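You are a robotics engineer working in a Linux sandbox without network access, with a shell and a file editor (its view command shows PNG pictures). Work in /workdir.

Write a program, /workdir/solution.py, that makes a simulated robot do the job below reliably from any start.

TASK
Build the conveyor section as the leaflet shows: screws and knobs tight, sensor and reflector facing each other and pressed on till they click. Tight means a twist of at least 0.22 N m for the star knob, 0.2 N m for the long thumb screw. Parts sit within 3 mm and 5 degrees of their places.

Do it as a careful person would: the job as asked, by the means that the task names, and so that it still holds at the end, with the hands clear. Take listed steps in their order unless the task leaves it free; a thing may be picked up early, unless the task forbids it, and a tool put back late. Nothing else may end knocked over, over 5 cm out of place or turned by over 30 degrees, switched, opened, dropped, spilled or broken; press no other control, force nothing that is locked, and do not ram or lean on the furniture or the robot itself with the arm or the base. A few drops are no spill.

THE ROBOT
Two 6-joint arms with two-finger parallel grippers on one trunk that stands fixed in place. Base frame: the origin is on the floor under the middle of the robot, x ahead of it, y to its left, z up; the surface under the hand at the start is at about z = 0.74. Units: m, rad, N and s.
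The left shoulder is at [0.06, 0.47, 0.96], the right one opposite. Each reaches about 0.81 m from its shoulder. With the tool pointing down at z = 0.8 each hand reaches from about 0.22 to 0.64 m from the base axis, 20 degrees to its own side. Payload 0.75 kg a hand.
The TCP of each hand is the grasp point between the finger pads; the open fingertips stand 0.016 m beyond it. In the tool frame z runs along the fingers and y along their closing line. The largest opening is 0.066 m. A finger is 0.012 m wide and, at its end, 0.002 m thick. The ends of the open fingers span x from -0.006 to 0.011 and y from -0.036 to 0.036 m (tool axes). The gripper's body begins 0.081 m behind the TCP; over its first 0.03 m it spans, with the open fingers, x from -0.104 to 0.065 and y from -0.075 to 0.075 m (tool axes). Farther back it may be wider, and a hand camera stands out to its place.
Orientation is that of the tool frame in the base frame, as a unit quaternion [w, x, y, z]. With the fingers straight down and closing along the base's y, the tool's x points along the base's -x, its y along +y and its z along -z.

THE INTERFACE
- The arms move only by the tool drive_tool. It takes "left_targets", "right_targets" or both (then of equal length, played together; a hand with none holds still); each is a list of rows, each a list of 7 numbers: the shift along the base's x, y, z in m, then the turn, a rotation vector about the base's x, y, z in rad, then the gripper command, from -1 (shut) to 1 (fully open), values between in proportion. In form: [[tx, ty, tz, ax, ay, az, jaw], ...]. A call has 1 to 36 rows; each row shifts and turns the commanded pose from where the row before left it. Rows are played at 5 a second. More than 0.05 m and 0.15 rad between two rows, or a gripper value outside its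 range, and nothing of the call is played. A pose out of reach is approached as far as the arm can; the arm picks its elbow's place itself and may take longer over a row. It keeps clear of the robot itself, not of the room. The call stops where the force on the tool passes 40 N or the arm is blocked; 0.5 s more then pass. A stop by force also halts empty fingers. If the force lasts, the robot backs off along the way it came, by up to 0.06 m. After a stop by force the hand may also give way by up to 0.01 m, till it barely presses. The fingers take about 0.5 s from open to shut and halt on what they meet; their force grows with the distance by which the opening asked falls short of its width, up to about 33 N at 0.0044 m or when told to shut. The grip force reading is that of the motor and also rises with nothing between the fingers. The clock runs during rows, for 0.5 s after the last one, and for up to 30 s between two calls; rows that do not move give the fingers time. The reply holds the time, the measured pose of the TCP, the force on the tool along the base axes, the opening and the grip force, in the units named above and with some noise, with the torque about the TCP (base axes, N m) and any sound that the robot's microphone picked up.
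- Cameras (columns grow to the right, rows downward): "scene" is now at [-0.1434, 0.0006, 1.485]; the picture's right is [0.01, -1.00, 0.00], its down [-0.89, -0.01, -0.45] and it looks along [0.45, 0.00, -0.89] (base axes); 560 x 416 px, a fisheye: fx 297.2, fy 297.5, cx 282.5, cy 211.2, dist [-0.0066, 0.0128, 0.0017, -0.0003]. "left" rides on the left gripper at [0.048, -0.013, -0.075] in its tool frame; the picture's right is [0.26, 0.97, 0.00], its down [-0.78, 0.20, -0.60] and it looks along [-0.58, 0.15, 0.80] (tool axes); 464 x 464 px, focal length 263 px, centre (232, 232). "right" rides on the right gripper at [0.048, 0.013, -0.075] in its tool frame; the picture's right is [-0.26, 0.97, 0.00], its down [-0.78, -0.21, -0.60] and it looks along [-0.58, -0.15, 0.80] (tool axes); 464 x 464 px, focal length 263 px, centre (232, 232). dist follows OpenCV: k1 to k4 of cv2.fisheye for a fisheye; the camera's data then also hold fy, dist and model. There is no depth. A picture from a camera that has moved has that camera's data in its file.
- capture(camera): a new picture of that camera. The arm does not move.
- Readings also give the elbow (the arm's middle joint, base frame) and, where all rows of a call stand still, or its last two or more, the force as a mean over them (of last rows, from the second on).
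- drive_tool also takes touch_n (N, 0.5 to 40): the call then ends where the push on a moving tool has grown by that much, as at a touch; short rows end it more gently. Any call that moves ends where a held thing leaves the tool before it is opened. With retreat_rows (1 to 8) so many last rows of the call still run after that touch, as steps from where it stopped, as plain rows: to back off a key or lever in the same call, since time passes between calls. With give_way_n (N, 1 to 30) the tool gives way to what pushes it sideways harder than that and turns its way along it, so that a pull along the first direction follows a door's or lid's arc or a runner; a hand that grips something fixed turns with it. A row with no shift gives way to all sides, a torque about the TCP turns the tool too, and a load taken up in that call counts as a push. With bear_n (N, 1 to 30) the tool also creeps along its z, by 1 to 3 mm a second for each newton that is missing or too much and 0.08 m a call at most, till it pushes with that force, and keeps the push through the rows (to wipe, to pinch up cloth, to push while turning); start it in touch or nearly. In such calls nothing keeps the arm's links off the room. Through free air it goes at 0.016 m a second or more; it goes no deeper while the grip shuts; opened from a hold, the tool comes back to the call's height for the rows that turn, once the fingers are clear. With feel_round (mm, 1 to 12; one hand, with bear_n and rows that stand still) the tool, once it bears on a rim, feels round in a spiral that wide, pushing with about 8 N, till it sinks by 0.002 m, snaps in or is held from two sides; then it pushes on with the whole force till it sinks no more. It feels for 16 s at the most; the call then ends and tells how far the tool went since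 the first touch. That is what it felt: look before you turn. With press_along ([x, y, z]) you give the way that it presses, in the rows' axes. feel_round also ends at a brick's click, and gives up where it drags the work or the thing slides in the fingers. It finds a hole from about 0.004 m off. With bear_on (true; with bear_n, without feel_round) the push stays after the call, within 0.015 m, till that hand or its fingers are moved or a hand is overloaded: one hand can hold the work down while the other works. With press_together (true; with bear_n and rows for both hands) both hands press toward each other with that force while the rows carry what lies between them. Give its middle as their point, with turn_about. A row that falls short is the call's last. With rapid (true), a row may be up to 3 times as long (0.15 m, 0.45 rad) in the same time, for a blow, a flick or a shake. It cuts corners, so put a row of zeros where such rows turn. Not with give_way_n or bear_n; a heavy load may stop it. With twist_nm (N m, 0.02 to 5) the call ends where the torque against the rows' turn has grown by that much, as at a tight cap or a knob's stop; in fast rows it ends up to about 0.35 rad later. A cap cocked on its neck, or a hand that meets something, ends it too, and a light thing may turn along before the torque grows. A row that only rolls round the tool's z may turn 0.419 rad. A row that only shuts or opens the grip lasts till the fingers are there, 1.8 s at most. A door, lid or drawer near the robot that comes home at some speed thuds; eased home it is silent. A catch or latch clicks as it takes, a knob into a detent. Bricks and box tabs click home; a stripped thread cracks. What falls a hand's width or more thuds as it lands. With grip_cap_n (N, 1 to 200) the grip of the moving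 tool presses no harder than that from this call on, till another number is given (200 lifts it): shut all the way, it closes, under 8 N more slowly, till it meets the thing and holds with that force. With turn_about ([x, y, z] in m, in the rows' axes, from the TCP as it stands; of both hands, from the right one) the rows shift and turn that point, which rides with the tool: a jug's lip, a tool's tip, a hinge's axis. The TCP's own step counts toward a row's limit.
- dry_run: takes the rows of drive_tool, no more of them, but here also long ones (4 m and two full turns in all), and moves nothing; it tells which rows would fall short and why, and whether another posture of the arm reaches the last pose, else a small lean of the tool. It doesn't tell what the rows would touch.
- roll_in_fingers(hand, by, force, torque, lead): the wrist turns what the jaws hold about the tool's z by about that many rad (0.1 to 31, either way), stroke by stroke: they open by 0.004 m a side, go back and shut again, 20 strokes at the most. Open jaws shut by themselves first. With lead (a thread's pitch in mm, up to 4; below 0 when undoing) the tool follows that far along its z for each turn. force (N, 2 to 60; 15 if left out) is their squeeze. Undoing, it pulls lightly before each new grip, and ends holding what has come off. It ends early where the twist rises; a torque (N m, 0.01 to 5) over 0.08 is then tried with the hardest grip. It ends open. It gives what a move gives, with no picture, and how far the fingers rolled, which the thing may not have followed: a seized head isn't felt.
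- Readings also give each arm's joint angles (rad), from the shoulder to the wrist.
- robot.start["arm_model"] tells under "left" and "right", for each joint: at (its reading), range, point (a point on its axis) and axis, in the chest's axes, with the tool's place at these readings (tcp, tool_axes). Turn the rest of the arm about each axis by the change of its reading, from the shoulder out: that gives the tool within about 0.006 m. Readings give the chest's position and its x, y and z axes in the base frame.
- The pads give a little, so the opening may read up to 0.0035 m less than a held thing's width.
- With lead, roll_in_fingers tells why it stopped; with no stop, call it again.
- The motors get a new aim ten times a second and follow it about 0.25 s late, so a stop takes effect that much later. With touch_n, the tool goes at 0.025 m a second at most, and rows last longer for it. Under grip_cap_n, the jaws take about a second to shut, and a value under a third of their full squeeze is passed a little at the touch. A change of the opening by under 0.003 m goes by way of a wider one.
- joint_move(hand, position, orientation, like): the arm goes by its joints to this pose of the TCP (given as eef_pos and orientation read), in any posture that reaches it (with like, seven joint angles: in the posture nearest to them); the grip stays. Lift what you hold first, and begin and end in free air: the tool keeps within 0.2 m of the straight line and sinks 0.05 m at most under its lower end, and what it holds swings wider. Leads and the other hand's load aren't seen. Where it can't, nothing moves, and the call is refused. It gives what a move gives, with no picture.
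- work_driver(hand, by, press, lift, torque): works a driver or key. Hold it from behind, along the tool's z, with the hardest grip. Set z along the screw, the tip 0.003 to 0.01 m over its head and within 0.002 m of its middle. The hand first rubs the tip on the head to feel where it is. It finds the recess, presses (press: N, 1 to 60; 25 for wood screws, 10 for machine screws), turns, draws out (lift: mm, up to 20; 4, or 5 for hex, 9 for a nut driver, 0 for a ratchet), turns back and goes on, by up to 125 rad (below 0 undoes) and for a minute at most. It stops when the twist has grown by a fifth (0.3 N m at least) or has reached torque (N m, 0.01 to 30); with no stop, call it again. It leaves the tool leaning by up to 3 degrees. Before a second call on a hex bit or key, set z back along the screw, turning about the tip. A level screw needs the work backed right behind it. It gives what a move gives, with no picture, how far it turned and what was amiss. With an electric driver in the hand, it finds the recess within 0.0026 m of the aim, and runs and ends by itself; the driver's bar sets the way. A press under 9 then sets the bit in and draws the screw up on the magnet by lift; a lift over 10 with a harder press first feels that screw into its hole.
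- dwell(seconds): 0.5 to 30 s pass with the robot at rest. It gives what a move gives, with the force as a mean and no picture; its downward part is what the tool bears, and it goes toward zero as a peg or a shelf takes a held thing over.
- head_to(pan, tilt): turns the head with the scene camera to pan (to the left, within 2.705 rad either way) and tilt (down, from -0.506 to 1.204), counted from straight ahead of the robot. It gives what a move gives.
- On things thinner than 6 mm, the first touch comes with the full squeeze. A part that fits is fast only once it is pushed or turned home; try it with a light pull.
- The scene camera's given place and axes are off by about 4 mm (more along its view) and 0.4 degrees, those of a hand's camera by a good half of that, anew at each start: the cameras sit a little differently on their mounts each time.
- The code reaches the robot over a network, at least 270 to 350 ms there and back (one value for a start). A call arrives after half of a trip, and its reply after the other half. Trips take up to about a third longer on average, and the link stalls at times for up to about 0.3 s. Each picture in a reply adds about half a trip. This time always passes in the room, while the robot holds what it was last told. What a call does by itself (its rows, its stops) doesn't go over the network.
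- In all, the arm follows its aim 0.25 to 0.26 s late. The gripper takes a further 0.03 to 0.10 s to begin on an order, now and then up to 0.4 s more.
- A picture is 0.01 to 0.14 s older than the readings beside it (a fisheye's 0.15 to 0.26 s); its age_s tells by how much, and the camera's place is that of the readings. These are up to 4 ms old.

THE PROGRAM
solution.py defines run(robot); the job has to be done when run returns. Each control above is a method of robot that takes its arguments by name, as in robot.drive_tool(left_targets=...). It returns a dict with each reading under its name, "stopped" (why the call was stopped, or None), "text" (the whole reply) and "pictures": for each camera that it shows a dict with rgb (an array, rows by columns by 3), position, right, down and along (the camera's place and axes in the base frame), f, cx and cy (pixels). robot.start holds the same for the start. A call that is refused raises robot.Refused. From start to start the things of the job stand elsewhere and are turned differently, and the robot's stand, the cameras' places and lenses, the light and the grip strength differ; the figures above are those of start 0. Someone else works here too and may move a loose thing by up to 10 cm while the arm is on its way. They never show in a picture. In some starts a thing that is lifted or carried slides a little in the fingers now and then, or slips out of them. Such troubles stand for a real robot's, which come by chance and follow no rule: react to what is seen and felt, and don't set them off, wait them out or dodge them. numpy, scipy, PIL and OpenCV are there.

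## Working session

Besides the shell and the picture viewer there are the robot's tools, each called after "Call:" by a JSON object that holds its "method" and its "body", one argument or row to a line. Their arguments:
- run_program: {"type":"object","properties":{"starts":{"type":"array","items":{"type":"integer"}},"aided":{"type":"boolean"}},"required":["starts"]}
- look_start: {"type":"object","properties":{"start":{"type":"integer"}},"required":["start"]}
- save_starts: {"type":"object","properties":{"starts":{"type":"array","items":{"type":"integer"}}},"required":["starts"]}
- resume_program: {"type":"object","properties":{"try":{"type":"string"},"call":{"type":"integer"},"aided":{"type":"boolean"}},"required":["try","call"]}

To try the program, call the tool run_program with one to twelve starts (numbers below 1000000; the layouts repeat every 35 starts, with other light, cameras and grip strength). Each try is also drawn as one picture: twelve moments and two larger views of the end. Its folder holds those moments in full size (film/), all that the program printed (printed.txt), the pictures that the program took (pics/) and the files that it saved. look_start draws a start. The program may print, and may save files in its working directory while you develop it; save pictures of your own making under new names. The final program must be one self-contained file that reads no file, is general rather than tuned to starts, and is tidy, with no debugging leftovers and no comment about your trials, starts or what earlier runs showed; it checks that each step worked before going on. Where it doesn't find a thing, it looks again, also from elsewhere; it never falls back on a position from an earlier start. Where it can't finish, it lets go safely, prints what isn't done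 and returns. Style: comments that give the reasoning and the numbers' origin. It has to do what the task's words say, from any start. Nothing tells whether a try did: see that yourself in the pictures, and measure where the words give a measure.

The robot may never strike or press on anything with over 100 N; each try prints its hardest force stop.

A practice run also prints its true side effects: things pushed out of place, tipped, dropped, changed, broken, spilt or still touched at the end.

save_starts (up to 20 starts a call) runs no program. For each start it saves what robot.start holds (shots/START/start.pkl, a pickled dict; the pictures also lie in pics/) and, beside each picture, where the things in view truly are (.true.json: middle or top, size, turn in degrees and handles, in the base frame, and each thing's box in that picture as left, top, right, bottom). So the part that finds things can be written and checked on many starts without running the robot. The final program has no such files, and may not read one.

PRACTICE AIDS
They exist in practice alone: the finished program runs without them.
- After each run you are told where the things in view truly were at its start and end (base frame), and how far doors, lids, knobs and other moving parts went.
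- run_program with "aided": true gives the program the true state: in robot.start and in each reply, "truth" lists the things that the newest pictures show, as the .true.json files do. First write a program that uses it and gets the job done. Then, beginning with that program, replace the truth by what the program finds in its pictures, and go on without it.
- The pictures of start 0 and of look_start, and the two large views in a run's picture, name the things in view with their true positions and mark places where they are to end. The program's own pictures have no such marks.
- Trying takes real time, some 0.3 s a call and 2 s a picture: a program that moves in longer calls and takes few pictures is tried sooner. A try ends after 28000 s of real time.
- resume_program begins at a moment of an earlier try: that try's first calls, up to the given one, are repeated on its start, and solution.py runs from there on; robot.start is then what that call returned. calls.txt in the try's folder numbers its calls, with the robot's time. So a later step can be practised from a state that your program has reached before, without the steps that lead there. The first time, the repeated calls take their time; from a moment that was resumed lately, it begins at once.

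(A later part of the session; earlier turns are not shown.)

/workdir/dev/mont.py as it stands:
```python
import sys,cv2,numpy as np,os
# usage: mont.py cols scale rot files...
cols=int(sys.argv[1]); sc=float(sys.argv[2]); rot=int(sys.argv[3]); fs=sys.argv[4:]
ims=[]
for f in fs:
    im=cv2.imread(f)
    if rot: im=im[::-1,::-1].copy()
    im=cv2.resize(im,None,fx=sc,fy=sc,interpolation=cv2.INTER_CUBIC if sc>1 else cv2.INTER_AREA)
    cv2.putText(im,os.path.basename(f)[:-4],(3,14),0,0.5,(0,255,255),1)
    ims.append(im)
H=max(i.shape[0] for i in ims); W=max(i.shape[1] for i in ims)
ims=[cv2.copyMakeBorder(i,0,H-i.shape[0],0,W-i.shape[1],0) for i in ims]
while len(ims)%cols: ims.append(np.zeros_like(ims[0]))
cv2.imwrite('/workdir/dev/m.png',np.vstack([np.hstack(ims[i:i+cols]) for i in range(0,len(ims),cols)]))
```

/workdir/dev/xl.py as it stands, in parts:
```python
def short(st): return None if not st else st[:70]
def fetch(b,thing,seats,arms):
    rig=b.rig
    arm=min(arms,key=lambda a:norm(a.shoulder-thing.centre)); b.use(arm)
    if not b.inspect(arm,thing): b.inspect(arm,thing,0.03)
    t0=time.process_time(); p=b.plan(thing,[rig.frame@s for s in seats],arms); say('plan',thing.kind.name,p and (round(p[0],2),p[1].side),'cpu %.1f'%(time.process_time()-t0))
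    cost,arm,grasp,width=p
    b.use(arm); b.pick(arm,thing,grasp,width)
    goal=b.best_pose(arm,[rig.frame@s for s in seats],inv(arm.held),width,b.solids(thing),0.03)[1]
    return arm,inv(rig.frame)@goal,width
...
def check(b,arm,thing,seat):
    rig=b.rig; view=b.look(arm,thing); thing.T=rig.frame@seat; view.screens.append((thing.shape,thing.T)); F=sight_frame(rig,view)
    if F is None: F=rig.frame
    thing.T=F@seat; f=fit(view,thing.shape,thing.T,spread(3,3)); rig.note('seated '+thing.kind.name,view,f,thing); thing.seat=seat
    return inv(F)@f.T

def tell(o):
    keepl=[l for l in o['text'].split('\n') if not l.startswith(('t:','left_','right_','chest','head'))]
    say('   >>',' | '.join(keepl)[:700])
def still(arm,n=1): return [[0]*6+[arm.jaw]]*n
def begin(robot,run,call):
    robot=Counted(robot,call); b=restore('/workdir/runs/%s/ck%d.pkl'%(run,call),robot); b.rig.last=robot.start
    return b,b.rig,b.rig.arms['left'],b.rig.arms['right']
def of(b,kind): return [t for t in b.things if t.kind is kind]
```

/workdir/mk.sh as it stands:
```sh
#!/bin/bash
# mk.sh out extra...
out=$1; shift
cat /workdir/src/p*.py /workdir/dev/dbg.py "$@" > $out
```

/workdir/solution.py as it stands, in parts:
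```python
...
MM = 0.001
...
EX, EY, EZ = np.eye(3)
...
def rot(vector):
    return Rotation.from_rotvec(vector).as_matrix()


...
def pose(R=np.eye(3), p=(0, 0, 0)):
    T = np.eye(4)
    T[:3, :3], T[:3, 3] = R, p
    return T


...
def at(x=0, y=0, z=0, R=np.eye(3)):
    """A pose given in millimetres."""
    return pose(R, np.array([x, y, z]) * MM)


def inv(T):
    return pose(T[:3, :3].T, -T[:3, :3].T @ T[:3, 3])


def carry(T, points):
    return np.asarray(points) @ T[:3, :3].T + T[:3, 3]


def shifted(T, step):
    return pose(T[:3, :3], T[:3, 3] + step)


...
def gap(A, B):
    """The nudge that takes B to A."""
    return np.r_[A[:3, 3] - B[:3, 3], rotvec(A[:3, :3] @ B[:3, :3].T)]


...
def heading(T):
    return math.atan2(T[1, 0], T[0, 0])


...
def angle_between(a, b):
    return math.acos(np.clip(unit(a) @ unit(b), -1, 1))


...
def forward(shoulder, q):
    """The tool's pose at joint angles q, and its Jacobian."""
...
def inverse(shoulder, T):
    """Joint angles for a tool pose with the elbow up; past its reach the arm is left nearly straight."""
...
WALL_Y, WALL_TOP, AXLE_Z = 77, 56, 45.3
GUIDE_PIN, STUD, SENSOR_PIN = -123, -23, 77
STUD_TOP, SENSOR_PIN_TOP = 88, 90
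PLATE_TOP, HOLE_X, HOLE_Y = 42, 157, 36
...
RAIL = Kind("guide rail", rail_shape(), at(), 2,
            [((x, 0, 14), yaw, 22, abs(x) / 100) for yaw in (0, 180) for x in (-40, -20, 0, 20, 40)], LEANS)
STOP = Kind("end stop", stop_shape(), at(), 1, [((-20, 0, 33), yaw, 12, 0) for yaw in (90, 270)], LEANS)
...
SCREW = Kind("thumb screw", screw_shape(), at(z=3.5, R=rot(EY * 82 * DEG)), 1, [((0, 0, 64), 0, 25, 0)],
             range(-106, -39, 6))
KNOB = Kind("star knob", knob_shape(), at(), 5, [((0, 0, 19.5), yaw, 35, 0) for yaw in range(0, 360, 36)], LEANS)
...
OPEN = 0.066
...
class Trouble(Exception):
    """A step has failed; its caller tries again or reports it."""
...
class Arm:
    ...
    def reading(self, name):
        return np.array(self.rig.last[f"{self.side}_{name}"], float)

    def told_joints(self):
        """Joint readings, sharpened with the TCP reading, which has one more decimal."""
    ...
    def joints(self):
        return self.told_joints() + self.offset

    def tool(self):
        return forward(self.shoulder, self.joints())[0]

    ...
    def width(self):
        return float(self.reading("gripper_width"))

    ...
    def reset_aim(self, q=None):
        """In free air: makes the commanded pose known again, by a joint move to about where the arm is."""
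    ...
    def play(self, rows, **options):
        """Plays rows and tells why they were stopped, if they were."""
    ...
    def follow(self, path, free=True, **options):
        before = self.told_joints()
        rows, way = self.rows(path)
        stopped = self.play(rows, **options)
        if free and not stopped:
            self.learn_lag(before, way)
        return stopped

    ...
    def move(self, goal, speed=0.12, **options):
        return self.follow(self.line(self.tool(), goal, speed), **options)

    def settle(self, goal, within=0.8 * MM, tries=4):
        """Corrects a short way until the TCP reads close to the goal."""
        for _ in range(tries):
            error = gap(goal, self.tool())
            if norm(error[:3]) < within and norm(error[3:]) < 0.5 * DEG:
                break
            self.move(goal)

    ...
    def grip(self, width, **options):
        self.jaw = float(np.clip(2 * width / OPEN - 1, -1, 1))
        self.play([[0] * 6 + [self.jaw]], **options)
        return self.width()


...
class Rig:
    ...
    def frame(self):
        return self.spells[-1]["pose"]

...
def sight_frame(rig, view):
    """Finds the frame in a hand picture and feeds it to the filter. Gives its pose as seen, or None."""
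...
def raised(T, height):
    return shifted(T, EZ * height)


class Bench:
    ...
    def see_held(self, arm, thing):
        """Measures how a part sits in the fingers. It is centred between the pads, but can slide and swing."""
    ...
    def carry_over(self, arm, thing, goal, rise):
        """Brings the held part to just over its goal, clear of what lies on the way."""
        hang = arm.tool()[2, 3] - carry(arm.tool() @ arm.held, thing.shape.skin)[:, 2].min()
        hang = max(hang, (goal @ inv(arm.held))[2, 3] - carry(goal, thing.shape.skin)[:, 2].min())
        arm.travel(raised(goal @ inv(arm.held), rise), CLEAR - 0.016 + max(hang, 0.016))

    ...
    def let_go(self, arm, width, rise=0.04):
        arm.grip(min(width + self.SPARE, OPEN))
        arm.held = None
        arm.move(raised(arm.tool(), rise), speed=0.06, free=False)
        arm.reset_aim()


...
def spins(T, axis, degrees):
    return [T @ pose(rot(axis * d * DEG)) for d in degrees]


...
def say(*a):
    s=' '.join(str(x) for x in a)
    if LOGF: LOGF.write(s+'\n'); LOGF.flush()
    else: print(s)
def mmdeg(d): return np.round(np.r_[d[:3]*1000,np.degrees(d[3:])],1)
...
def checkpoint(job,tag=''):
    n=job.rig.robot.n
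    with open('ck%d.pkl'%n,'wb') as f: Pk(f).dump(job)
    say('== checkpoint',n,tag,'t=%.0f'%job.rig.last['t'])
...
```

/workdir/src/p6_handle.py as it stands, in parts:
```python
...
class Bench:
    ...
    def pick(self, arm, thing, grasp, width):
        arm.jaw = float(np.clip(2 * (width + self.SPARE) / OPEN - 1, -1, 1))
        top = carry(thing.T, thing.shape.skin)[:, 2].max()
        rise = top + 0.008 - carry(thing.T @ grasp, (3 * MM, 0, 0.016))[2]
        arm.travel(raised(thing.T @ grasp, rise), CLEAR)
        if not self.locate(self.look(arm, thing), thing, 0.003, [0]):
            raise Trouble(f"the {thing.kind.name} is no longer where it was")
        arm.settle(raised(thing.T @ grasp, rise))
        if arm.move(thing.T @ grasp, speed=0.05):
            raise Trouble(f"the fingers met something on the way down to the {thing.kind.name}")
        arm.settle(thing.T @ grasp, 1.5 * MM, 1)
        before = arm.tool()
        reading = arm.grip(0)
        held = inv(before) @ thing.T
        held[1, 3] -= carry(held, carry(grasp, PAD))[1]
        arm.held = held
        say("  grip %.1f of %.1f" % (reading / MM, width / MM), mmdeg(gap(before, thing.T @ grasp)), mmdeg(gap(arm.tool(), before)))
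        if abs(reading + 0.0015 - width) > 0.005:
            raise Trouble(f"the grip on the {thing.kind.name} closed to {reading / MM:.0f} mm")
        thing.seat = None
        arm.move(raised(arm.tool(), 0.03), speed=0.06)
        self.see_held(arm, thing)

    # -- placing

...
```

View /workdir/runs/015_start0/film.png

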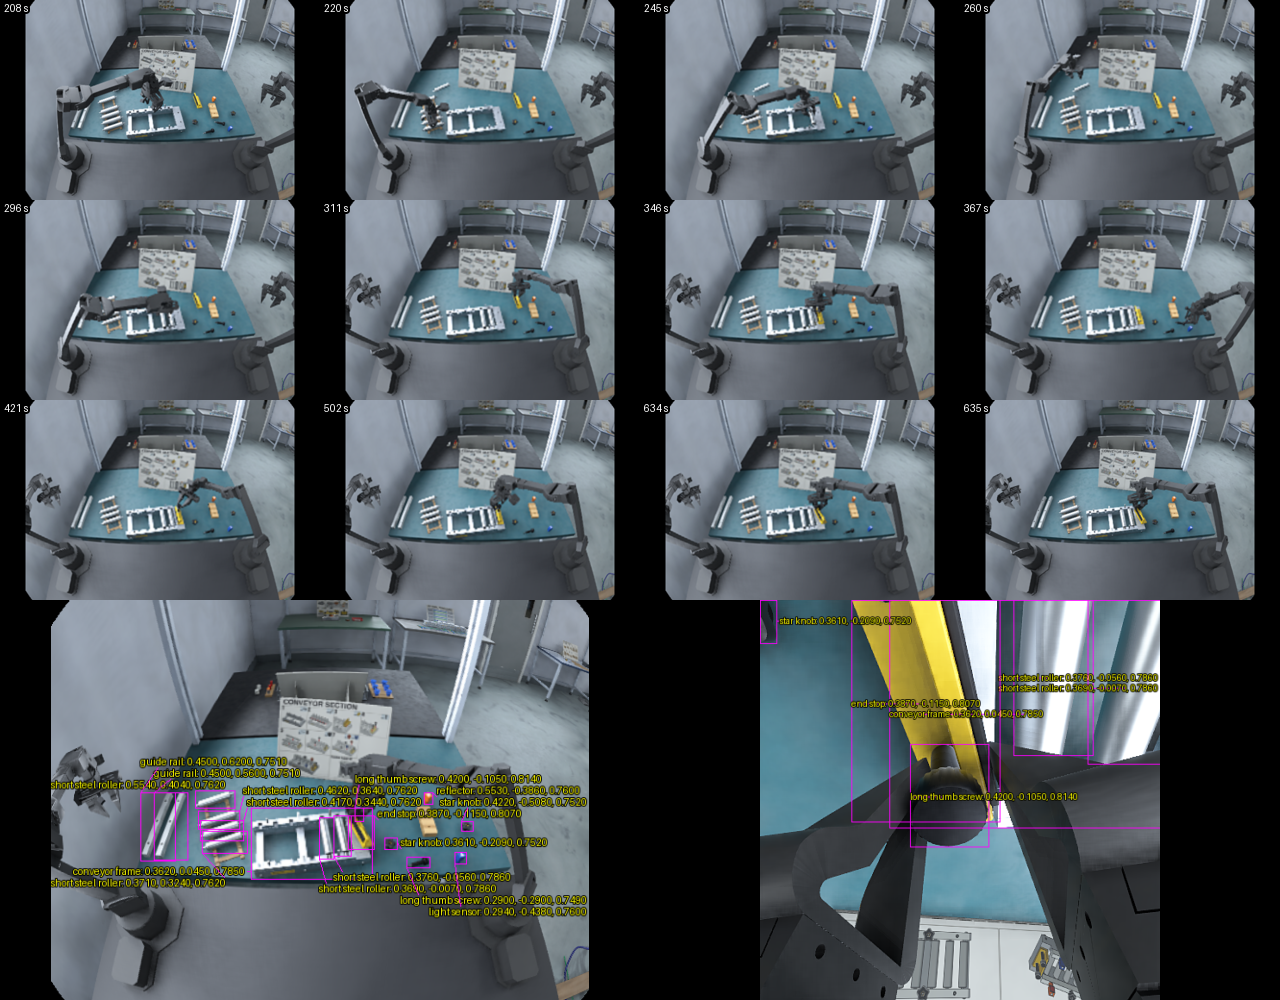

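```bash
cd /workdir; cat >> dev/xl.py <<'E'
def roll(arm,to,step=0.42,**options):
    d=to-arm.offset[5]-arm.aim[5]; n=max(1,math.ceil(abs(d)/step)); z=forward(arm.told_shoulder,arm.aim)[0][:3,2]
    arm.aim=arm.aim+np.eye(6)[5]*d
    return arm.play([[0,0,0,*(z*d/n).tolist(),arm.jaw]]*n,rapid=True,**options)
def tz(arm): return round(float(arm.reading('ft_torque')@arm.tool()[:3,2]),2)
def tighten(b,arm,thing,X,width,height,nm,strokes=10):
    rig=b.rig; P=carry(rig.frame@X,(0,0,height))+EZ*0.010
    for k in range(strokes):
        arm.grip(width+0.012); roll(arm,-2.85)
        G=pose(rot(EZ*heading(arm.tool()))@np.diag([1.,-1,-1]),P); arm.reset_aim(); arm.settle(G,1.2*MM,2); e0=gap(arm.tool(),G)
        w=arm.grip(0); q0=arm.joints()[5]; t0=tz(arm)
        arm.follow([inverse(arm.shoulder,raised(arm.tool(),-0.002))],free=False)
        st=roll(arm,2.85,twist_nm=nm); d=arm.joints()[5]-q0; P=P-EZ*1.25*MM*d/2/math.pi
        say('%.0f stroke'%rig.last['t'],k,mmdeg(e0)[:5],'w %.1f %.1f'%(w/MM,arm.width()/MM),'turned %.2f'%d,'tz',t0,tz(arm),mmdeg(gap(arm.tool(),G))[:5],arm.reading('wrist_force'),st)
        if st:
            tell(rig.last)
            for j in range(4):
                st=roll(arm,arm.aim[5]+arm.offset[5]+0.04); say('   more',st,'lead %.3f'%(arm.aim[5]-arm.told_joints()[5]),'q %.3f'%arm.joints()[5],tz(arm)); tell(rig.last)
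            arm.reset_aim(); arm.grip(width+0.012); break
        arm.grip(width+0.012); X=check(b,arm,thing,X); say('     z',X[:3,3]*1000,np.degrees(X[:2,2]))
    X=check(b,arm,thing,X); say('     z',X[:3,3]*1000,np.degrees(X[:2,2]))
    arm.move(raised(arm.tool(),0.04)); arm.reset_aim(); return X
E
cat > dev/x5.py <<'E'
def run(robot):
    b,rig,L,R=begin(robot,'015_start0',259); arm=R; thing=of(b,SCREW)[1]
    X=at(157,36,40.5); X=tighten(b,arm,thing,X,0.025,0.064,0.3); thing.seat=X; checkpoint(b,'screw tight')
    st=of(b,STOP)[0]; X=check(b,arm,st,at(HOLE_X,0,PLATE_TOP)); say(X[:3,3]*1000,np.degrees(heading(X)))
E
./mk.sh solution.py dev/xl.py dev/x5.py
```

```text
(no output)
```

Call:
{"method": "resume_program", "body": {
  "try": "015_start0",
  "call": 259
}}

```text
start 0: the program ran to its end; ended at 553 s after 73 calls; force stops 0; side effects: none; picture: runs/016_start0/film.png
truly, at the start (base frame, m): conveyor frame middle [0.506, 0.044, 0.785], turned -96.0 degrees; short steel roller middle [0.325, 0.304, 0.762], turned -67.0 degrees; short steel roller middle [0.371, 0.324, 0.762], turned -67.0 degrees; short steel roller middle [0.417, 0.344, 0.762], turned -67.0 degrees; short steel roller middle [0.462, 0.364, 0.762], turned -67.0 degrees; short steel roller middle [0.694, 0.317, 0.754], turned 123.0 degrees; short steel roller middle [0.554, 0.404, 0.762], turned -67.0 degrees; guide rail middle [0.298, 0.031, 0.751], turned 94.0 degrees; guide rail middle [0.368, 0.058, 0.751], turned -90.0 degrees; end stop middle [0.541, -0.259, 0.762], turned -83.0 degrees; star knob middle [0.361, -0.209, 0.752], turned -5.0 degrees; star knob middle [0.422, -0.508, 0.752], turned 144.0 degrees; long thumb screw middle [0.29,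 -0.29, 0.749], turned 13.0 degrees; long thumb screw middle [0.351, -0.382, 0.749], turned -19.0 degrees; light sensor middle [0.294, -0.438, 0.76], turned -78.0 degrees; reflector middle [0.553, -0.386, 0.76], turned 31.0 degrees
truly, at the end (base frame, m): conveyor frame middle [0.362, 0.045, 0.785], turned -82.0 degrees; short steel roller middle [0.376, -0.056, 0.786], turned 8.0 degrees; short steel roller middle [0.371, 0.324, 0.762], turned -67.0 degrees; short steel roller middle [0.417, 0.344, 0.762], turned -67.0 degrees; short steel roller middle [0.462, 0.364, 0.762], turned -67.0 degrees; short steel roller middle [0.37, -0.007, 0.786], turned -172.0 degrees; short steel roller middle [0.554, 0.404, 0.762], turned -67.0 degrees; guide rail middle [0.45, 0.56, 0.751], turned -180.0 degrees; guide rail middle [0.45, 0.62, 0.751], turned 0.0 degrees; end stop middle [0.383, -0.104, 0.804], turned -83.0 degrees; star knob middle [0.361, -0.209, 0.752], turned -5.0 degrees; star knob middle [0.422, -0.508, 0.752], turned 144.0 degrees; long thumb screw middle [0.29, -0.29, 0.749], turned 13.0 degrees; long thumb screw middle [0.42, -0.105, 0.809], turned -140.0 degrees; light sensor middle [0.294, -0.438, 0.76], turned -78.0 degrees; reflector middle [0.553, -0.386, 0.76], turned 31.0 degrees
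```

```bash
cd /workdir; cat runs/016_start0/log.txt | grep -v -E " p[0-9]+ " | sed 's/  */ /g' | cut -c1-400; cat runs/016_start0/printed.txt | tail
```

```text
454 stroke 0 [-0.3 -0.1 0.1 -0.1 -0.1] w 24.7 24.7 turned 5.68 tz 0.03 -0.04 [ 0. -0.5 -1.4 0.1 -0. ] [-1.1 -1.9 4. ] None
 z [156.91 36.01 39.44] [ 0.17 -0.01]
469 stroke 1 [-0.6 -0.6 -0.2 0. 0. ] w 24.6 24.6 turned 5.68 tz 0.03 -0.08 [ 0. -0.3 -0.5 0.2 0. ] [-1.3 -2.7 4.1] None
 z [156.93 35.99 38.37] [ 0.21 -0.02]
484 stroke 2 [ 0.1 0.2 -0.1 -0. 0.1] w 24.0 24.0 turned 5.68 tz -0.06 -0.11 [ 0.2 0.1 -0.9 0.1 0.2] [-2.3 -3.1 3.2] None
 z [157.01 35.93 37.21] [0.2 0.13]
498 stroke 3 [-0.1 0.5 0.9 0.1 -0. ] w 24.5 24.5 turned 5.67 tz -0.02 -0.06 [ 0.3 0.7 1.1 0.2 -0.4] [ 0.2 -0.3 5.7] None
 z [157.2 35.73 36.09] [-0. 0.17]
513 stroke 4 [-0.8 0. -0.1 0.1 0.1] w 24.7 24.7 turned 5.67 tz 0.02 -0.09 [-0.4 -0.7 -1.3 0.1 0.2] [1.1 0.5 5.3] None
 z [156.93 36. 34.9 ] [0.2 0.02]
529 stroke 5 [-0.4 1.1 -0.3 0.2 -0.1] w 24.7 24.7 turned 5.67 tz 0.01 -0.08 [-0.1 -0.7 -1.7 0. 0. ] [ 1.6 -1. 4.6] None
 z [156.63 36.38 33.89] [ 0.51 -0.27]
543 stroke 6 [-0.5 -0.3 0.3 -0.1 0.3] w 24.6 24.7 turned 4.36 tz 0.01 0.25 [-0.9 -0.3 -1. 0.6 0.5] [ 0.8 -0.9 -0.2] stopped in row 13 (right hand): the torque grew by the amount asked; the commanded pose is now the measured one
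 >> right joints allow a turn about the tool's z of: [1.571, -4.538] | stopped in row 13 (right hand): the torque grew by the amount asked; the commanded pose is now the measured one
 more None lead 0.035 q 1.526 -0.46
 >> right joints allow a turn about the tool's z of: [1.396, -4.538]
 more None lead 0.033 q 1.568 -0.4
 >> right joints allow a turn about the tool's z of: [1.396, -4.538]
 more None lead 0.031 q 1.610 -0.37
 >> right joints allow a turn about the tool's z of: [1.396, -4.538]
 more None lead 0.022 q 1.659 -0.31
 >> right joints allow a turn about the tool's z of: [1.396, -4.712]
 z [157.28 36.98 32.7 ] [ 0.16 -0.7 ]
== checkpoint 331 screw tight t=552
[158.46 -1.39 38.26] -1.7571365930282057
```

```bash
cd /workdir; cat >> dev/xl.py <<'E'
PATTERN=[(0,0),(0,0)]+[(r*math.cos(a),r*math.sin(a)) for r,n in ((1.2,5),(2.2,7)) for a in np.arange(n)*2*math.pi/n]
def insert(b,arm,goal,seat,within=1.5*MM):
    k=0; z=gap(arm.tool(),goal)[2]; step=0.005
    while k<len(PATTERN):
        G=shifted(goal,np.r_[np.array(PATTERN[k])*MM,max(z-step,-0.004)])
        arm.follow([inverse(arm.shoulder,G)],free=False); e=gap(arm.tool(),goal)
        say('   ins',k,mmdeg(e),arm.reading('wrist_force'))
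        if e[2]<within and z-e[2]<0.001: return True
        if z-e[2]<0.0015 and e[2]>within: k+=1
        z=e[2]
    return False
def align(b,arm,thing,seat,rise,first=True):
    rig=b.rig
    b.carry_over(arm,thing,rig.frame@seat,rise+0.004)
    for k in range(2):
        view=b.see_held(arm,thing); F=sight_frame(rig,view)
        if F is None: F=rig.frame
        goal=F@seat@inv(arm.held); e=gap(F@seat,arm.tool()@arm.held); say('  align',mmdeg(e),'lean %.0f'%np.degrees(angle_between(goal[:3,2],-EZ)))
        arm.settle(raised(goal,rise+0.002-0.002*k),0.7*MM,2)
    return goal
E
cat > dev/x5.py <<'E'
def run(robot):
    b,rig,L,R=begin(robot,'016_start0',331); rig.robot.n=333; of(b,STOP)[0].seat=at(HOLE_X,0,PLATE_TOP)
    thing=of(b,SCREW)[0]
    arm,seat,width=fetch(b,thing,spins(at(HOLE_X,-HOLE_Y,PLATE_TOP-1),EZ,range(0,360,10)),[R]); goal=align(b,arm,thing,seat,0.012)
    say(insert(b,arm,goal,seat)); b.see_held(arm,thing); arm.reset_aim(); arm.grip(0.04); arm.held=None
    arm.move(shifted(arm.tool(),-0.035*arm.tool()[:3,2]),0.05); X=check(b,arm,thing,seat); say(X[:3,3]*1000,np.degrees(X[:2,2])); checkpoint(b,'screw 2 in')
    for thing,m in zip(of(b,RAIL),(1,-1)):
        arm,seat,width=fetch(b,thing,spins(at(STUD,m*WALL_Y,WALL_TOP),EZ,(0,180)),[L]); goal=align(b,arm,thing,seat,0.037); checkpoint(b,'rail over')
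        say(insert(b,arm,goal,seat)); b.see_held(arm,thing); arm.reset_aim(); b.let_go(arm,width); X=check(b,arm,thing,seat); checkpoint(b,'rail on')
    thing=of(b,KNOB)[0]
    arm,seat,width=fetch(b,thing,spins(at(STUD,-WALL_Y,STUD_TOP-2),EZ,range(0,360,12)),[R]); goal=align(b,arm,thing,seat,0.005); checkpoint(b,'knob over')
    say(insert(b,arm,goal,seat,0.003)); b.see_held(arm,thing); checkpoint(b,'knob on'); arm.reset_aim(); b.let_go(arm,width); X=check(b,arm,thing,seat); say(X[:3,3]*1000,np.degrees(X[:2,2])); checkpoint(b,'knob free')
E
tail -2 runs/016_start0/calls.txt; ./mk.sh solution.py dev/xl.py dev/x5.py
```

```text
331 552.4 s joint_move
332 552.7 s capture
```

Call:
{"method": "resume_program", "body": {
  "try": "016_start0",
  "call": 332
}}

```text
start 0: the program crashed; ended at 628 s after 44 calls; force stops 0; side effects: none; picture: runs/017_start0/film.png
truly, at the start (base frame, m): conveyor frame middle [0.506, 0.044, 0.785], turned -96.0 degrees; short steel roller middle [0.325, 0.304, 0.762], turned -67.0 degrees; short steel roller middle [0.371, 0.324, 0.762], turned -67.0 degrees; short steel roller middle [0.417, 0.344, 0.762], turned -67.0 degrees; short steel roller middle [0.462, 0.364, 0.762], turned -67.0 degrees; short steel roller middle [0.694, 0.317, 0.754], turned 123.0 degrees; short steel roller middle [0.554, 0.404, 0.762], turned -67.0 degrees; guide rail middle [0.298, 0.031, 0.751], turned 94.0 degrees; guide rail middle [0.368, 0.058, 0.751], turned -90.0 degrees; end stop middle [0.541, -0.259, 0.762], turned -83.0 degrees; star knob middle [0.361, -0.209, 0.752], turned -5.0 degrees; star knob middle [0.422, -0.508, 0.752], turned 144.0 degrees; long thumb screw middle [0.29, -0.29, 0.749], turned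 13.0 degrees; long thumb screw middle [0.351, -0.382, 0.749], turned -19.0 degrees; light sensor middle [0.294, -0.438, 0.76], turned -78.0 degrees; reflector middle [0.553, -0.386, 0.76], turned 31.0 degrees
truly, at the end (base frame, m): conveyor frame middle [0.362, 0.045, 0.785], turned -82.0 degrees; short steel roller middle [0.376, -0.056, 0.786], turned 8.0 degrees; short steel roller middle [0.371, 0.324, 0.762], turned -67.0 degrees; short steel roller middle [0.417, 0.344, 0.762], turned -67.0 degrees; short steel roller middle [0.462, 0.364, 0.762], turned -67.0 degrees; short steel roller middle [0.37, -0.007, 0.786], turned -172.0 degrees; short steel roller middle [0.554, 0.404, 0.762], turned -67.0 degrees; guide rail middle [0.448, 0.559, 0.751], turned -180.0 degrees; guide rail middle [0.45, 0.62, 0.751], turned 0.0 degrees; end stop middle [0.383, -0.104, 0.804], turned -83.0 degrees; star knob middle [0.361, -0.209, 0.752], turned -5.0 degrees; star knob middle [0.422, -0.508, 0.752], turned 144.0 degrees; long thumb screw middle [0.349, -0.116, 0.817], turned -126.0 degrees; long thumb screw middle [0.42, -0.106, 0.809], turned -140.0 degrees; light sensor middle [0.294, -0.438, 0.76], turned -78.0 degrees; reflector middle [0.553, -0.386, 0.76], turned 31.0 degrees
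Traceback (most recent call last):
  File "solution.py", line 1273, in run
    arm,seat,width=fetch(b,thing,spins(at(STUD,m*WALL_Y,WALL_TOP),EZ,(0,180)),[L]); goal=align(b,arm,thing,seat,0.037); checkpoint(b,'rail over')
                                                                                         ~~~~~^^^^^^^^^^^^^^^^^^^^^^^^
  File "solution.py", line 1259, in align
    b.carry_over(arm,thing,rig.frame@seat,rise+0.004)
    ~~~~~~~~~~~~^^^^^^^^^^^^^^^^^^^^^^^^^^^^^^^^^^^^^
  File "solution.py", line 1095, in carry_over
    arm.travel(raised(goal @ inv(arm.held), rise), CLEAR - 0.016 + max(hang, 0.016))
    ~~~~~~~~~~^^^^^^^^^^^^^^^^^^^^^^^^^^^^^^^^^^^^^^^^^^^^^^^^^^^^^^^^^^^^^^^^^^^^^^
  File "solution.py", line 773, in travel
    raise Trouble(f"the {self.side} arm was stopped on its way ({stopped})")
<run_path>.Trouble: the left arm was stopped on its way (stopped in row 1 (left hand): the held thing left the tool; the commanded pose is now the measured one)
```

```bash
cd /workdir; cat runs/017_start0/log.txt | grep -v -E " p[0-9]+ frame" | sed 's/  */ /g' | cut -c1-200; cat runs/017_start0/printed.txt | tail -5; tail -1 runs/017_start0/calls.txt
```

```text
 557.2 p1 thumb screw right score 0.79 n 151 [ 22.8 41.6 -0.6 -0.4 -0.6 -92.4]
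plan thumb screw (np.float64(3.7), 'right') cpu 0.2
 565.0 p2 thumb screw right score 0.76 n 151 [-1.3 0.6 -0.3 1.4 0.3 0.2]
 grip 24.5 of 25.0 [ 0.6 0.3 -0.4 0. -0.3 0.2] [-0.3 -0.3 -0.1 -0.1 0.1 -0.1]
 575.9 p3 held thumb screw right score 0.86 n 111 [-1.6 -0.2 0.9 0.5 0.3 1.3]
 586.0 p4 held thumb screw right score 0.57 n 111 [-2.6 2.4 0.6 1.1 1.5 -0. ]
 align [ 2.4 0.4 -14.9 -0.2 -1.3 -0.3] lean 57
 588.7 p6 held thumb screw right score 0.59 n 111 [ 0.5 -0.9 0.2 -1. -0.6 0. ]
 align [ -0.2 2.5 -12.6 1.4 0.6 -0.3] lean 58
 ins 0 [ 0.3 -0.8 5.3 -0.2 0.1 -0. ] [-1.3 -0.3 2.1]
 ins 0 [-1.4 1. 1.5 -0. 0. 0.3] [-2.3 -2.7 4.6]
 ins 0 [-1.1 0.9 1.3 0.6 0.5 0.4] [-4.2 -2.5 8.6]
True
 594.6 p8 held thumb screw right score 0.80 n 94 [ 0.8 -1.5 -1.5 -1.3 -0.6 0. ]
 599.5 p10 seated thumb screw right score 0.74 n 131 [-0.5 0.7 0.1 -0.4 0.2 0. ]
[156.25 -36.39 41.13] [-0.35 0.25]
== checkpoint 362 screw 2 in t=600
 612.5 p11 guide rail left score 0.76 n 222 [-0.6 -0.4 0. 0.1 0. 0. ]
plan guide rail (np.float64(0.03), 'left') cpu 0.2
 616.4 p12 guide rail left score 0.93 n 181 [-0.7 -0.4 -0.3 0.3 0.1 0. ]
 grip 21.7 of 22.0 [ 0.8 -0. 0.4 -0. -0.2 0.1] [-0.5 -0.1 -0.3 -0. 0.1 0. ]
 626.4 p13 held guide rail left score 0.33 n 39 [ 0.2 -0.6 -0.3 -0.4 -0.5 0.6]
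    arm.travel(raised(goal @ inv(arm.held), rise), CLEAR - 0.016 + max(hang, 0.016))
    ~~~~~~~~~~^^^^^^^^^^^^^^^^^^^^^^^^^^^^^^^^^^^^^^^^^^^^^^^^^^^^^^^^^^^^^^^^^^^^^^
  File "solution.py", line 773, in travel
    raise Trouble(f"the {self.side} arm was stopped on its way ({stopped})")
<run_path>.Trouble: the left arm was stopped on its way (stopped in row 1 (left hand): the held thing left the tool; the commanded pose is now the measured one)
376 627.9 s drive_tool
```

```bash
cd /workdir; awk '/^#37[3-9] /,0' runs/017_start0/replies.txt | grep -v -E "^right|chest|head|elbow|joint|orient" | cut -c1-200 | tail -42; python3 dev/mont.py 3 0.4 0 runs/017_start0/v/{004,012,013}.jpg
```

```text
#373 drive_tool {'left_targets': 5}
t: 623.3
left_eef_pos: [0.4533, 0.5603, 0.765]
left_wrist_force: [1.0, -0.2, 2.0]
left_ft_torque: [-0.01, 0.07, 0.04]
left_gripper_width: 0.0341
left_finger_force: 0.1
#374 drive_tool {'left_targets': 1}
t: 624.5
left_eef_pos: [0.4529, 0.5602, 0.7647]
left_wrist_force: [-2.0, 0.0, 3.8]
left_mean force: [-0.54, -0.93, 3.22]
left_ft_torque: [0.01, -0.33, -0.02]
left_gripper_width: 0.0217
left_finger_force: 33.2
#375 drive_tool {'left_targets': 5}
t: 626.4
left_eef_pos: [0.4537, 0.56, 0.7954]
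left_wrist_force: [0.5, 0.0, -4.2]
left_ft_torque: [0.08, -0.03, -0.01]
left_gripper_width: 0.0
left_finger_force: 26.4
#377 drive_tool {'left_targets': 21}
t: 627.9
left_eef_pos: [0.4545, 0.5609, 0.7988]
left_wrist_force: [-0.9, 0.2, 2.2]
left_ft_torque: [-0.1, 0.01, -0.06]
left_gripper_width: 0.0
left_finger_force: 26.0
stopped in row 1 (left hand): the held thing left the tool; the commanded pose is now the measured one
```

View /workdir/dev/m.png

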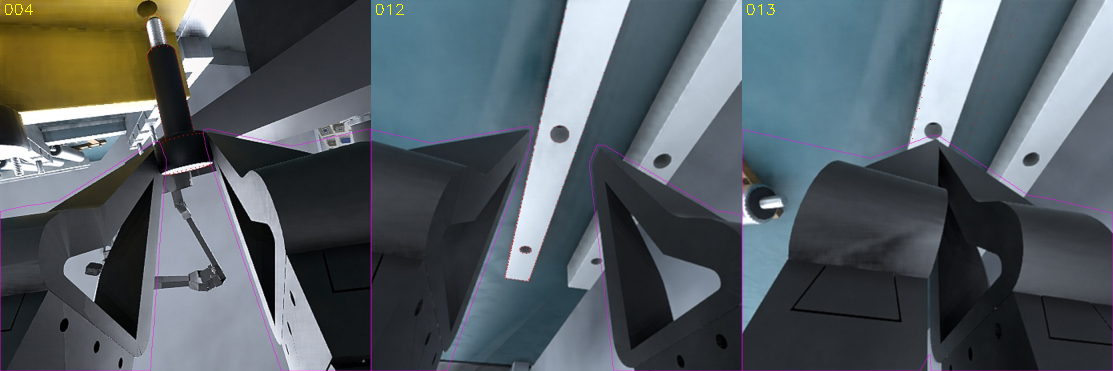

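```bash
cd /workdir; python3 - <<'E'
s=open('src/p6_handle.py').read()
s=s.replace('''        arm.move(raised(arm.tool(), 0.03), speed=0.06)
''','''        arm.move(raised(arm.tool(), 0.03), speed=0.06)
        if arm.width() < reading - 0.004:
            raise Trouble(f"the {thing.kind.name} slipped out of the fingers")
''')
open('src/p6_handle.py','w').write(s)
s=open('dev/xl.py').read()
s=s.replace("def fetch(b,thing,seats,arms):","""def fetch(b,thing,seats,arms):
    for k in range(3):
        try: return fetch1(b,thing,seats,arms)
        except Trouble as e: say('TROUBLE',e); b.busy.held=None; b.busy.grip(OPEN); b.busy.reset_aim()
def fetch1(b,thing,seats,arms):""")
open('dev/xl.py','w').write(s)
s=open('dev/x5.py').read()
a=s.index("    b,rig,L,R=begin"); c=s.index("    for thing,m in zip")
s=s[:a]+"    b,rig,L,R=begin(robot,'017_start0',362); rig.robot.n=361; of(b,SCREW)[0].seat=at(HOLE_X,-HOLE_Y,41)\n"+s[c:]
open('dev/x5.py','w').write(s)
E
sed -n 359,363p runs/017_start0/calls.txt; ./mk.sh solution.py dev/xl.py dev/x5.py
```

```text
359 597.4 s drive_tool
360 599.5 s drive_tool
361 599.8 s capture
362 608.2 s drive_tool
363 610.2 s drive_tool
```

Call:
{"method": "resume_program", "body": {
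  "try": "017_start0",
  "call": 361
}}

```text
start 0: the program ran to its end; ended at 752 s after 108 calls; force stops 0; side effects: guide rail2 on the floor; picture: runs/018_start0/film.png
truly, at the start (base frame, m): conveyor frame middle [0.506, 0.044, 0.785], turned -96.0 degrees; short steel roller middle [0.325, 0.304, 0.762], turned -67.0 degrees; short steel roller middle [0.371, 0.324, 0.762], turned -67.0 degrees; short steel roller middle [0.417, 0.344, 0.762], turned -67.0 degrees; short steel roller middle [0.462, 0.364, 0.762], turned -67.0 degrees; short steel roller middle [0.694, 0.317, 0.754], turned 123.0 degrees; short steel roller middle [0.554, 0.404, 0.762], turned -67.0 degrees; guide rail middle [0.298, 0.031, 0.751], turned 94.0 degrees; guide rail middle [0.368, 0.058, 0.751], turned -90.0 degrees; end stop middle [0.541, -0.259, 0.762], turned -83.0 degrees; star knob middle [0.361, -0.209, 0.752], turned -5.0 degrees; star knob middle [0.422, -0.508, 0.752], turned 144.0 degrees; long thumb screw middle [0.29, -0.29, 0.749], turned 13.0 degrees; long thumb screw middle [0.351, -0.382, 0.749], turned -19.0 degrees; light sensor middle [0.294, -0.438, 0.76], turned -78.0 degrees; reflector middle [0.553, -0.386, 0.76], turned 31.0 degrees
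truly, at the end (base frame, m): conveyor frame middle [0.362, 0.045, 0.785], turned -82.0 degrees; short steel roller middle [0.376, -0.056, 0.786], turned 8.0 degrees; short steel roller middle [0.371, 0.324, 0.762], turned -67.0 degrees; short steel roller middle [0.417, 0.344, 0.762], turned -67.0 degrees; short steel roller middle [0.462, 0.364, 0.762], turned -67.0 degrees; short steel roller middle [0.37, -0.007, 0.786], turned -172.0 degrees; short steel roller middle [0.554, 0.404, 0.762], turned -67.0 degrees; guide rail middle [0.435, 0.078, 0.807], turned 98.0 degrees; guide rail middle [0.178, 0.283, 0.011], turned 148.0 degrees; end stop middle [0.383, -0.104, 0.804], turned -83.0 degrees; star knob middle [0.386, 0.173, 0.754], turned -138.0 degrees; star knob middle [0.422, -0.508, 0.752], turned 144.0 degrees; long thumb screw middle [0.349, -0.116, 0.817], turned -124.0 degrees; long thumb screw middle [0.42, -0.106, 0.809], turned -140.0 degrees; light sensor middle [0.294, -0.438, 0.76], turned -78.0 degrees; reflector middle [0.553, -0.386, 0.76], turned 31.0 degrees
```

```bash
cd /workdir; cat runs/018_start0/log.txt | grep -v -E " p[0-9]+ frame" | sed 's/  */ /g' | cut -c1-200; cat runs/018_start0/printed.txt | tail -5; tail -1 runs/018_start0/calls.txt
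```

```text
 612.3 p1 guide rail left score 0.77 n 222 [-0.7 -0.5 -0. 0.2 0. 0. ]
plan guide rail (np.float64(0.03), 'left') cpu 0.1
 616.1 p2 guide rail left score 0.93 n 182 [-0.7 -0.2 -0.1 0.3 0.1 0. ]
 grip 21.7 of 22.0 [ 0.4 0.7 -0.1 0.1 -0.1 0. ] [-0.2 -0.2 -0.3 -0. -0. -0.2]
 626.0 p3 held guide rail left score 0.79 n 158 [ 0.6 -0.2 -0.3 0.2 -0. 0.1]
 631.6 p4 held guide rail left score 0.77 n 157 [-0. 0.3 -1.9 0.2 -0.2 0.1]
 align [ 1.7 -1.1 -36.9 -0.5 0.2 0.1] lean 1
 634.2 p6 held guide rail left score 0.75 n 159 [ 0.2 -0.4 -0.7 -0.3 0. -0.1]
 align [ -0.8 -0.5 -37.6 0. -0.2 -0.1] lean 0
== checkpoint 381 rail over t=636
 ins 0 [-0.6 0.2 32. -0.1 -0.2 0.1] [ 0.7 -0.7 1.2]
 ins 0 [-0.5 1. 25.3 0.3 0.2 0.1] [-6.6 5.4 -0.6]
 ins 0 [ 0.1 0.7 18.7 0.3 0.1 -0.1] [-0.9 0.5 -0.1]
 ins 0 [-0.4 0.4 12.9 0.1 0.1 0. ] [ 0.9 -0.8 1.6]
 ins 0 [-0.4 0.8 6.1 0.3 0.3 -0. ] [ 0.8 -0.2 0.2]
 ins 0 [0. 0.4 0.8 0.1 0.1 0. ] [ 1.4 -1.3 2.9]
 ins 0 [0.2 0.3 0.3 0.1 0. 0. ] [-2. 1.5 8.7]
True
 643.1 p8 held guide rail left score 0.77 n 119 [ 0. -0.4 0.1 -0.2 -0. 0. ]
 649.4 p10 seated guide rail left score 0.91 n 174 [-0.4 1.6 2.7 0.5 -0.9 0.2]
== checkpoint 394 rail on t=649
 654.0 p11 guide rail left score 0.87 n 233 [-0.7 -0.5 0.1 -0. 0. -0. ]
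plan guide rail (np.float64(0.02), 'left') cpu 0.2
 658.0 p12 guide rail left score 0.80 n 184 [-1.2 -0.1 0.3 0.2 0.2 0. ]
 grip 21.3 of 22.0 [ 0.2 -0.5 0.9 -0.1 -0.1 -0.1] [ 0.2 0.4 -0.2 0.1 -0.1 0.2]
 664.7 p13 held guide rail left score 0.79 n 151 [ 0.2 -0.3 0.5 0.6 0.3 -0. ]
 670.7 p14 held guide rail left score 0.84 n 152 [-0. 0.4 0.7 0.4 -0.6 0.2]
 align [ 0.9 -1.6 -40.2 -0.2 0.5 -0.2] lean 2
 673.4 p16 held guide rail left score 0.85 n 151 [-0. 0.2 0.3 0. -0.2 -0. ]
 align [ 0.5 -0.9 -38.3 -0.2 0. -0.1] lean 2
== checkpoint 409 rail over t=675
 ins 0 [ 0.1 -0.7 34.1 -0.1 -0.1 0. ] [-1.9 0.1 3.2]
 ins 0 [ 0.2 -0.7 33.6 -0.1 -0. 0. ] [-0.9 0.4 10. ]
 ins 1 [ 0.3 -0.8 33.6 -0.1 -0. 0. ] [ 0.9 0.8 12.2]
 ins 2 [ 0.3 -0.9 33.6 -0.2 -0. 0. ] [-2.7 3.8 9.9]
 ins 3 [ 0.4 -0.9 33.6 -0.2 -0. -0.1] [ 0. -2. 10.6]
 ins 4 [ 0.3 -1. 33.6 -0.2 -0.2 0. ] [ 2.2 -0.8 11.9]
 ins 5 [ 0.3 -1.1 33.6 -0.2 -0.5 0.1] [ 1.7 -0.4 11.4]
 ins 6 [ 0.9 -1.8 33.6 -0.3 -0.1 0. ] [-4.2 8.3 7.9]
 ins 7 [ 1. -1.9 33.5 -0.5 -0.2 -0. ] [-0.8 -1.8 13. ]
 ins 8 [ 1. -1.7 33.6 -0.8 -0.4 -0.1] [ 1.1 -4.2 11.1]
 ins 9 [ 1. -1.6 33.6 -0.8 -0.5 0. ] [ 2.2 -3.2 9.9]
 ins 10 [ 0.9 -1.6 33.6 -0.7 -0.6 0.5] [ 2.9 -2.4 9.8]
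 ins 11 [ 0.9 -1.8 33.6 -0.5 -0.5 0.2] [-2.9 6.7 6.8]
 ins 12 [ 1. -2.3 33.6 -0.4 -0.3 -0. ] [-3.6 7.1 7.4]
 ins 13 [ 1.1 -2.4 33.9 -0.4 -0.3 -0.2] [-6.2 7.6 7.5]
False
 690.7 p18 held guide rail left score 0.87 n 150 [-0.3 0.2 0.8 -0.7 -0. 0.1]
 696.7 p20 seated guide rail left score 0.45 n 119 [ 0.1 0.3 -0.7 0.7 0.5 0.2]
== checkpoint 430 rail on t=697
 707.1 p21 star knob right score 0.51 n 93 [-3.4 -1.2 0.1 -0. -0. 50.6]
plan star knob (np.float64(0.31), 'right') cpu 0.3
 712.2 p22 star knob right score 0.67 n 93 [-0.2 -1.2 0.5 -0. -0. 3.2]
 grip 34.8 of 35.0 [-0.1 0.8 0. 0.2 0.2 0.3] [ 0.3 -0.9 -0.7 0. -0. -0.2]
 719.8 p23 held star knob right score 0.74 n 79 [-0.4 -0.5 1.2 0.4 -0.1 -0. ]
 724.6 p24 held star knob right score 0.63 n 82 [-0.8 -1.6 0.3 -3.7 1.9 0.3]
 align [ 2.3 1.4 -7.5 4. -1.9 -0.7] lean 16
 727.3 p26 held star knob right score 0.67 n 80 [-0.1 -0. 0.1 0.8 -0.3 0.1]
 align [ 1.4 2.8 -2.5 -0.1 0.1 -0.3] lean 15
== checkpoint 448 knob over t=730
 ins 0 [ 0.9 1.4 4. 0.2 -0.2 -0. ] [0.4 1.6 7.8]
 ins 0 [ 1.5 2.7 3.5 0.7 -0.2 -0.1] [1.6 2.4 9.3]
 ins 1 [ 1.5 2.7 3.5 0.8 -0.2 -0. ] [1.9 1.9 7.5]
 ins 2 [ 1.5 2.7 3.5 0.8 -0.3 0.2] [0.4 0.9 7. ]
 ins 3 [ 1.4 2.6 3.5 0.4 -0.1 -0.1] [-1. -5. 4.2]
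 ins 4 [ 1.5 2.8 3.4 0.4 -0.2 -0.2] [1.7 0.8 8.8]
 ins 5 [ 0.8 1.8 3.7 0.7 -0.3 -0.1] [4.4 8.3 0.2]
 ins 6 [ 0.4 1.3 3.4 0.8 -0.1 0.2] [-0.8 -1.4 5.6]
 ins 7 [1.2 1.6 3.3 0.6 0.1 0.1] [-4.1 -6.7 3.9]
 ins 8 [ 1.7 2.8 3.5 0.4 -0.1 -0. ] [-3.8 -7.7 5.4]
 ins 9 [ 2.4 4.2 3.3 0.8 -0.4 0. ] [2.8 2.2 9.5]
 ins 10 [ 2.2 3.9 3.4 0.9 -0.4 -0.1] [4.8 7.9 3.5]
 ins 11 [-0.3 1. 3.6 0.7 -0.2 -0.2] [ 3.8 7.9 -2. ]
 ins 12 [-0.4 0.9 3.3 0.7 -0.2 0. ] [0.3 2.1 9.3]
 ins 13 [-0.3 0.9 3.4 0.5 -0.1 0.2] [-3.9 -5.1 5. ]
False
 745.5 p28 held star knob right score 0.61 n 85 [-0.6 -1. 0.1 -2.8 1.5 0.1]
== checkpoint 464 knob on t=746
 751.4 p30 seated star knob right score 0.04 n 92 [-0.1 -0.5 -0.3 0.2 0.3 -0.3]
[-22.47 -77.14 85.69] [0.28 0.23]
== checkpoint 469 knob free t=751
469 751.7 s capture
```

```bash
cd /workdir; grep -n -E "^(40[6-9]|410|44[5-9]) " runs/018_start0/calls.txt | tr '\n' ';'; cat > dev/x5.py <<'E'
def run(robot):
    if robot.start['t']<700:
        b,rig,L,R=begin(robot,'018_start0',409); arm=L; thing=of(b,RAIL)[1]; seat=at(STUD,-WALL_Y,WALL_TOP)
        def where(): 
            X=inv(rig.frame@seat)@arm.tool()@arm.held; say('%.1f'%rig.last['t'],' at',np.round(X[:3,3]*1000,1),'tilt',np.round(np.degrees(X[:2,2]),1),'yaw %.2f'%np.degrees(heading(X)),arm.reading('wrist_force'))
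        where(); T=arm.tool(); arm.follow([inverse(arm.shoulder,shifted(T,(0.0005,-0.0008,-0.006)))],free=False); where()
        arm.play(still(arm,2),bear_n=5,feel_round=3); tell(rig.last); where(); b.see_held(arm,thing); where()
        arm.play(still(arm,2),bear_n=5,feel_round=3); tell(rig.last); where(); b.see_held(arm,thing); where()
        arm.reset_aim(); where()
        arm.grip(0.034); arm.held=None; arm.move(raised(arm.tool(),0.04)); check(b,arm,thing,seat); checkpoint(b)
    else:
        b,rig,L,R=begin(robot,'018_start0',448); arm=R; thing=of(b,KNOB)[0]; seat=at(STUD,-WALL_Y,STUD_TOP)
        def where(): 
            X=inv(rig.frame@seat)@arm.tool()@arm.held; say('%.1f'%rig.last['t'],' at',np.round(X[:3,3]*1000,1),'tilt',np.round(np.degrees(X[:2,2]),1),'yaw %.2f'%np.degrees(heading(X)),arm.reading('wrist_force'))
        where(); T=arm.tool(); arm.follow([inverse(arm.shoulder,shifted(T,(0,0,-0.003)))],free=False); where()
        arm.play(still(arm,2),bear_n=6,feel_round=4,press_along=[0,0,-1]); tell(rig.last); where(); b.see_held(arm,thing); where()
        arm.reset_aim(); where()
        arm.grip(0.05); arm.held=None; arm.move(raised(arm.tool(),0.04)); check(b,arm,thing,seat); checkpoint(b)
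E
./mk.sh solution.py dev/xl.py dev/x5.py
```

```text
406:406 672.3 s drive_tool;407:407 673.4 s drive_tool;408:408 673.7 s capture;409:409 675.0 s drive_tool;410:410 676.1 s drive_tool;445:445 727.3 s drive_tool;446:446 727.6 s capture;447:447 728.9 s drive_tool;448:448 730.0 s drive_tool;449:449 731.0 s drive_tool;
```

Call:
{"method": "resume_program", "body": {
  "try": "018_start0",
  "call": 409
}}

```text
start 0: the program ran to its end; ended at 706 s after 9 calls; force stops 0; side effects: none; picture: runs/019_start0/film.png
truly, at the start (base frame, m): conveyor frame middle [0.506, 0.044, 0.785], turned -96.0 degrees; short steel roller middle [0.325, 0.304, 0.762], turned -67.0 degrees; short steel roller middle [0.371, 0.324, 0.762], turned -67.0 degrees; short steel roller middle [0.417, 0.344, 0.762], turned -67.0 degrees; short steel roller middle [0.462, 0.364, 0.762], turned -67.0 degrees; short steel roller middle [0.694, 0.317, 0.754], turned 123.0 degrees; short steel roller middle [0.554, 0.404, 0.762], turned -67.0 degrees; guide rail middle [0.298, 0.031, 0.751], turned 94.0 degrees; guide rail middle [0.368, 0.058, 0.751], turned -90.0 degrees; end stop middle [0.541, -0.259, 0.762], turned -83.0 degrees; star knob middle [0.361, -0.209, 0.752], turned -5.0 degrees; star knob middle [0.422, -0.508, 0.752], turned 144.0 degrees; long thumb screw middle [0.29, -0.29, 0.749], turned 13.0 degrees; long thumb screw middle [0.351, -0.382, 0.749], turned -19.0 degrees; light sensor middle [0.294, -0.438, 0.76], turned -78.0 degrees; reflector middle [0.553, -0.386, 0.76], turned 31.0 degrees
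truly, at the end (base frame, m): conveyor frame middle [0.361, 0.045, 0.785], turned -81.0 degrees; short steel roller middle [0.375, -0.056, 0.786], turned 8.0 degrees; short steel roller middle [0.37, 0.319, 0.762], turned -70.0 degrees; short steel roller middle [0.417, 0.336, 0.762], turned -70.0 degrees; short steel roller middle [0.464, 0.354, 0.762], turned -71.0 degrees; short steel roller middle [0.369, -0.007, 0.786], turned -172.0 degrees; guide rail middle [0.516, 0.45, 0.756], turned 177.0 degrees; guide rail middle [0.28, 0.057, 0.807], turned -81.0 degrees; end stop middle [0.383, -0.104, 0.804], turned -83.0 degrees; star knob middle [0.361, -0.209, 0.752], turned -5.0 degrees; star knob middle [0.422, -0.508, 0.752], turned 144.0 degrees; long thumb screw middle [0.349, -0.116, 0.817], turned -126.0 degrees; long thumb screw middle [0.42, -0.105, 0.809], turned -139.0 degrees; light sensor middle [0.294, -0.438, 0.76], turned -78.0 degrees; reflector middle [0.553, -0.386, 0.76], turned 31.0 degrees; roller cradle middle [0.442, 0.343, 0.746], turned -71.0 degrees
```

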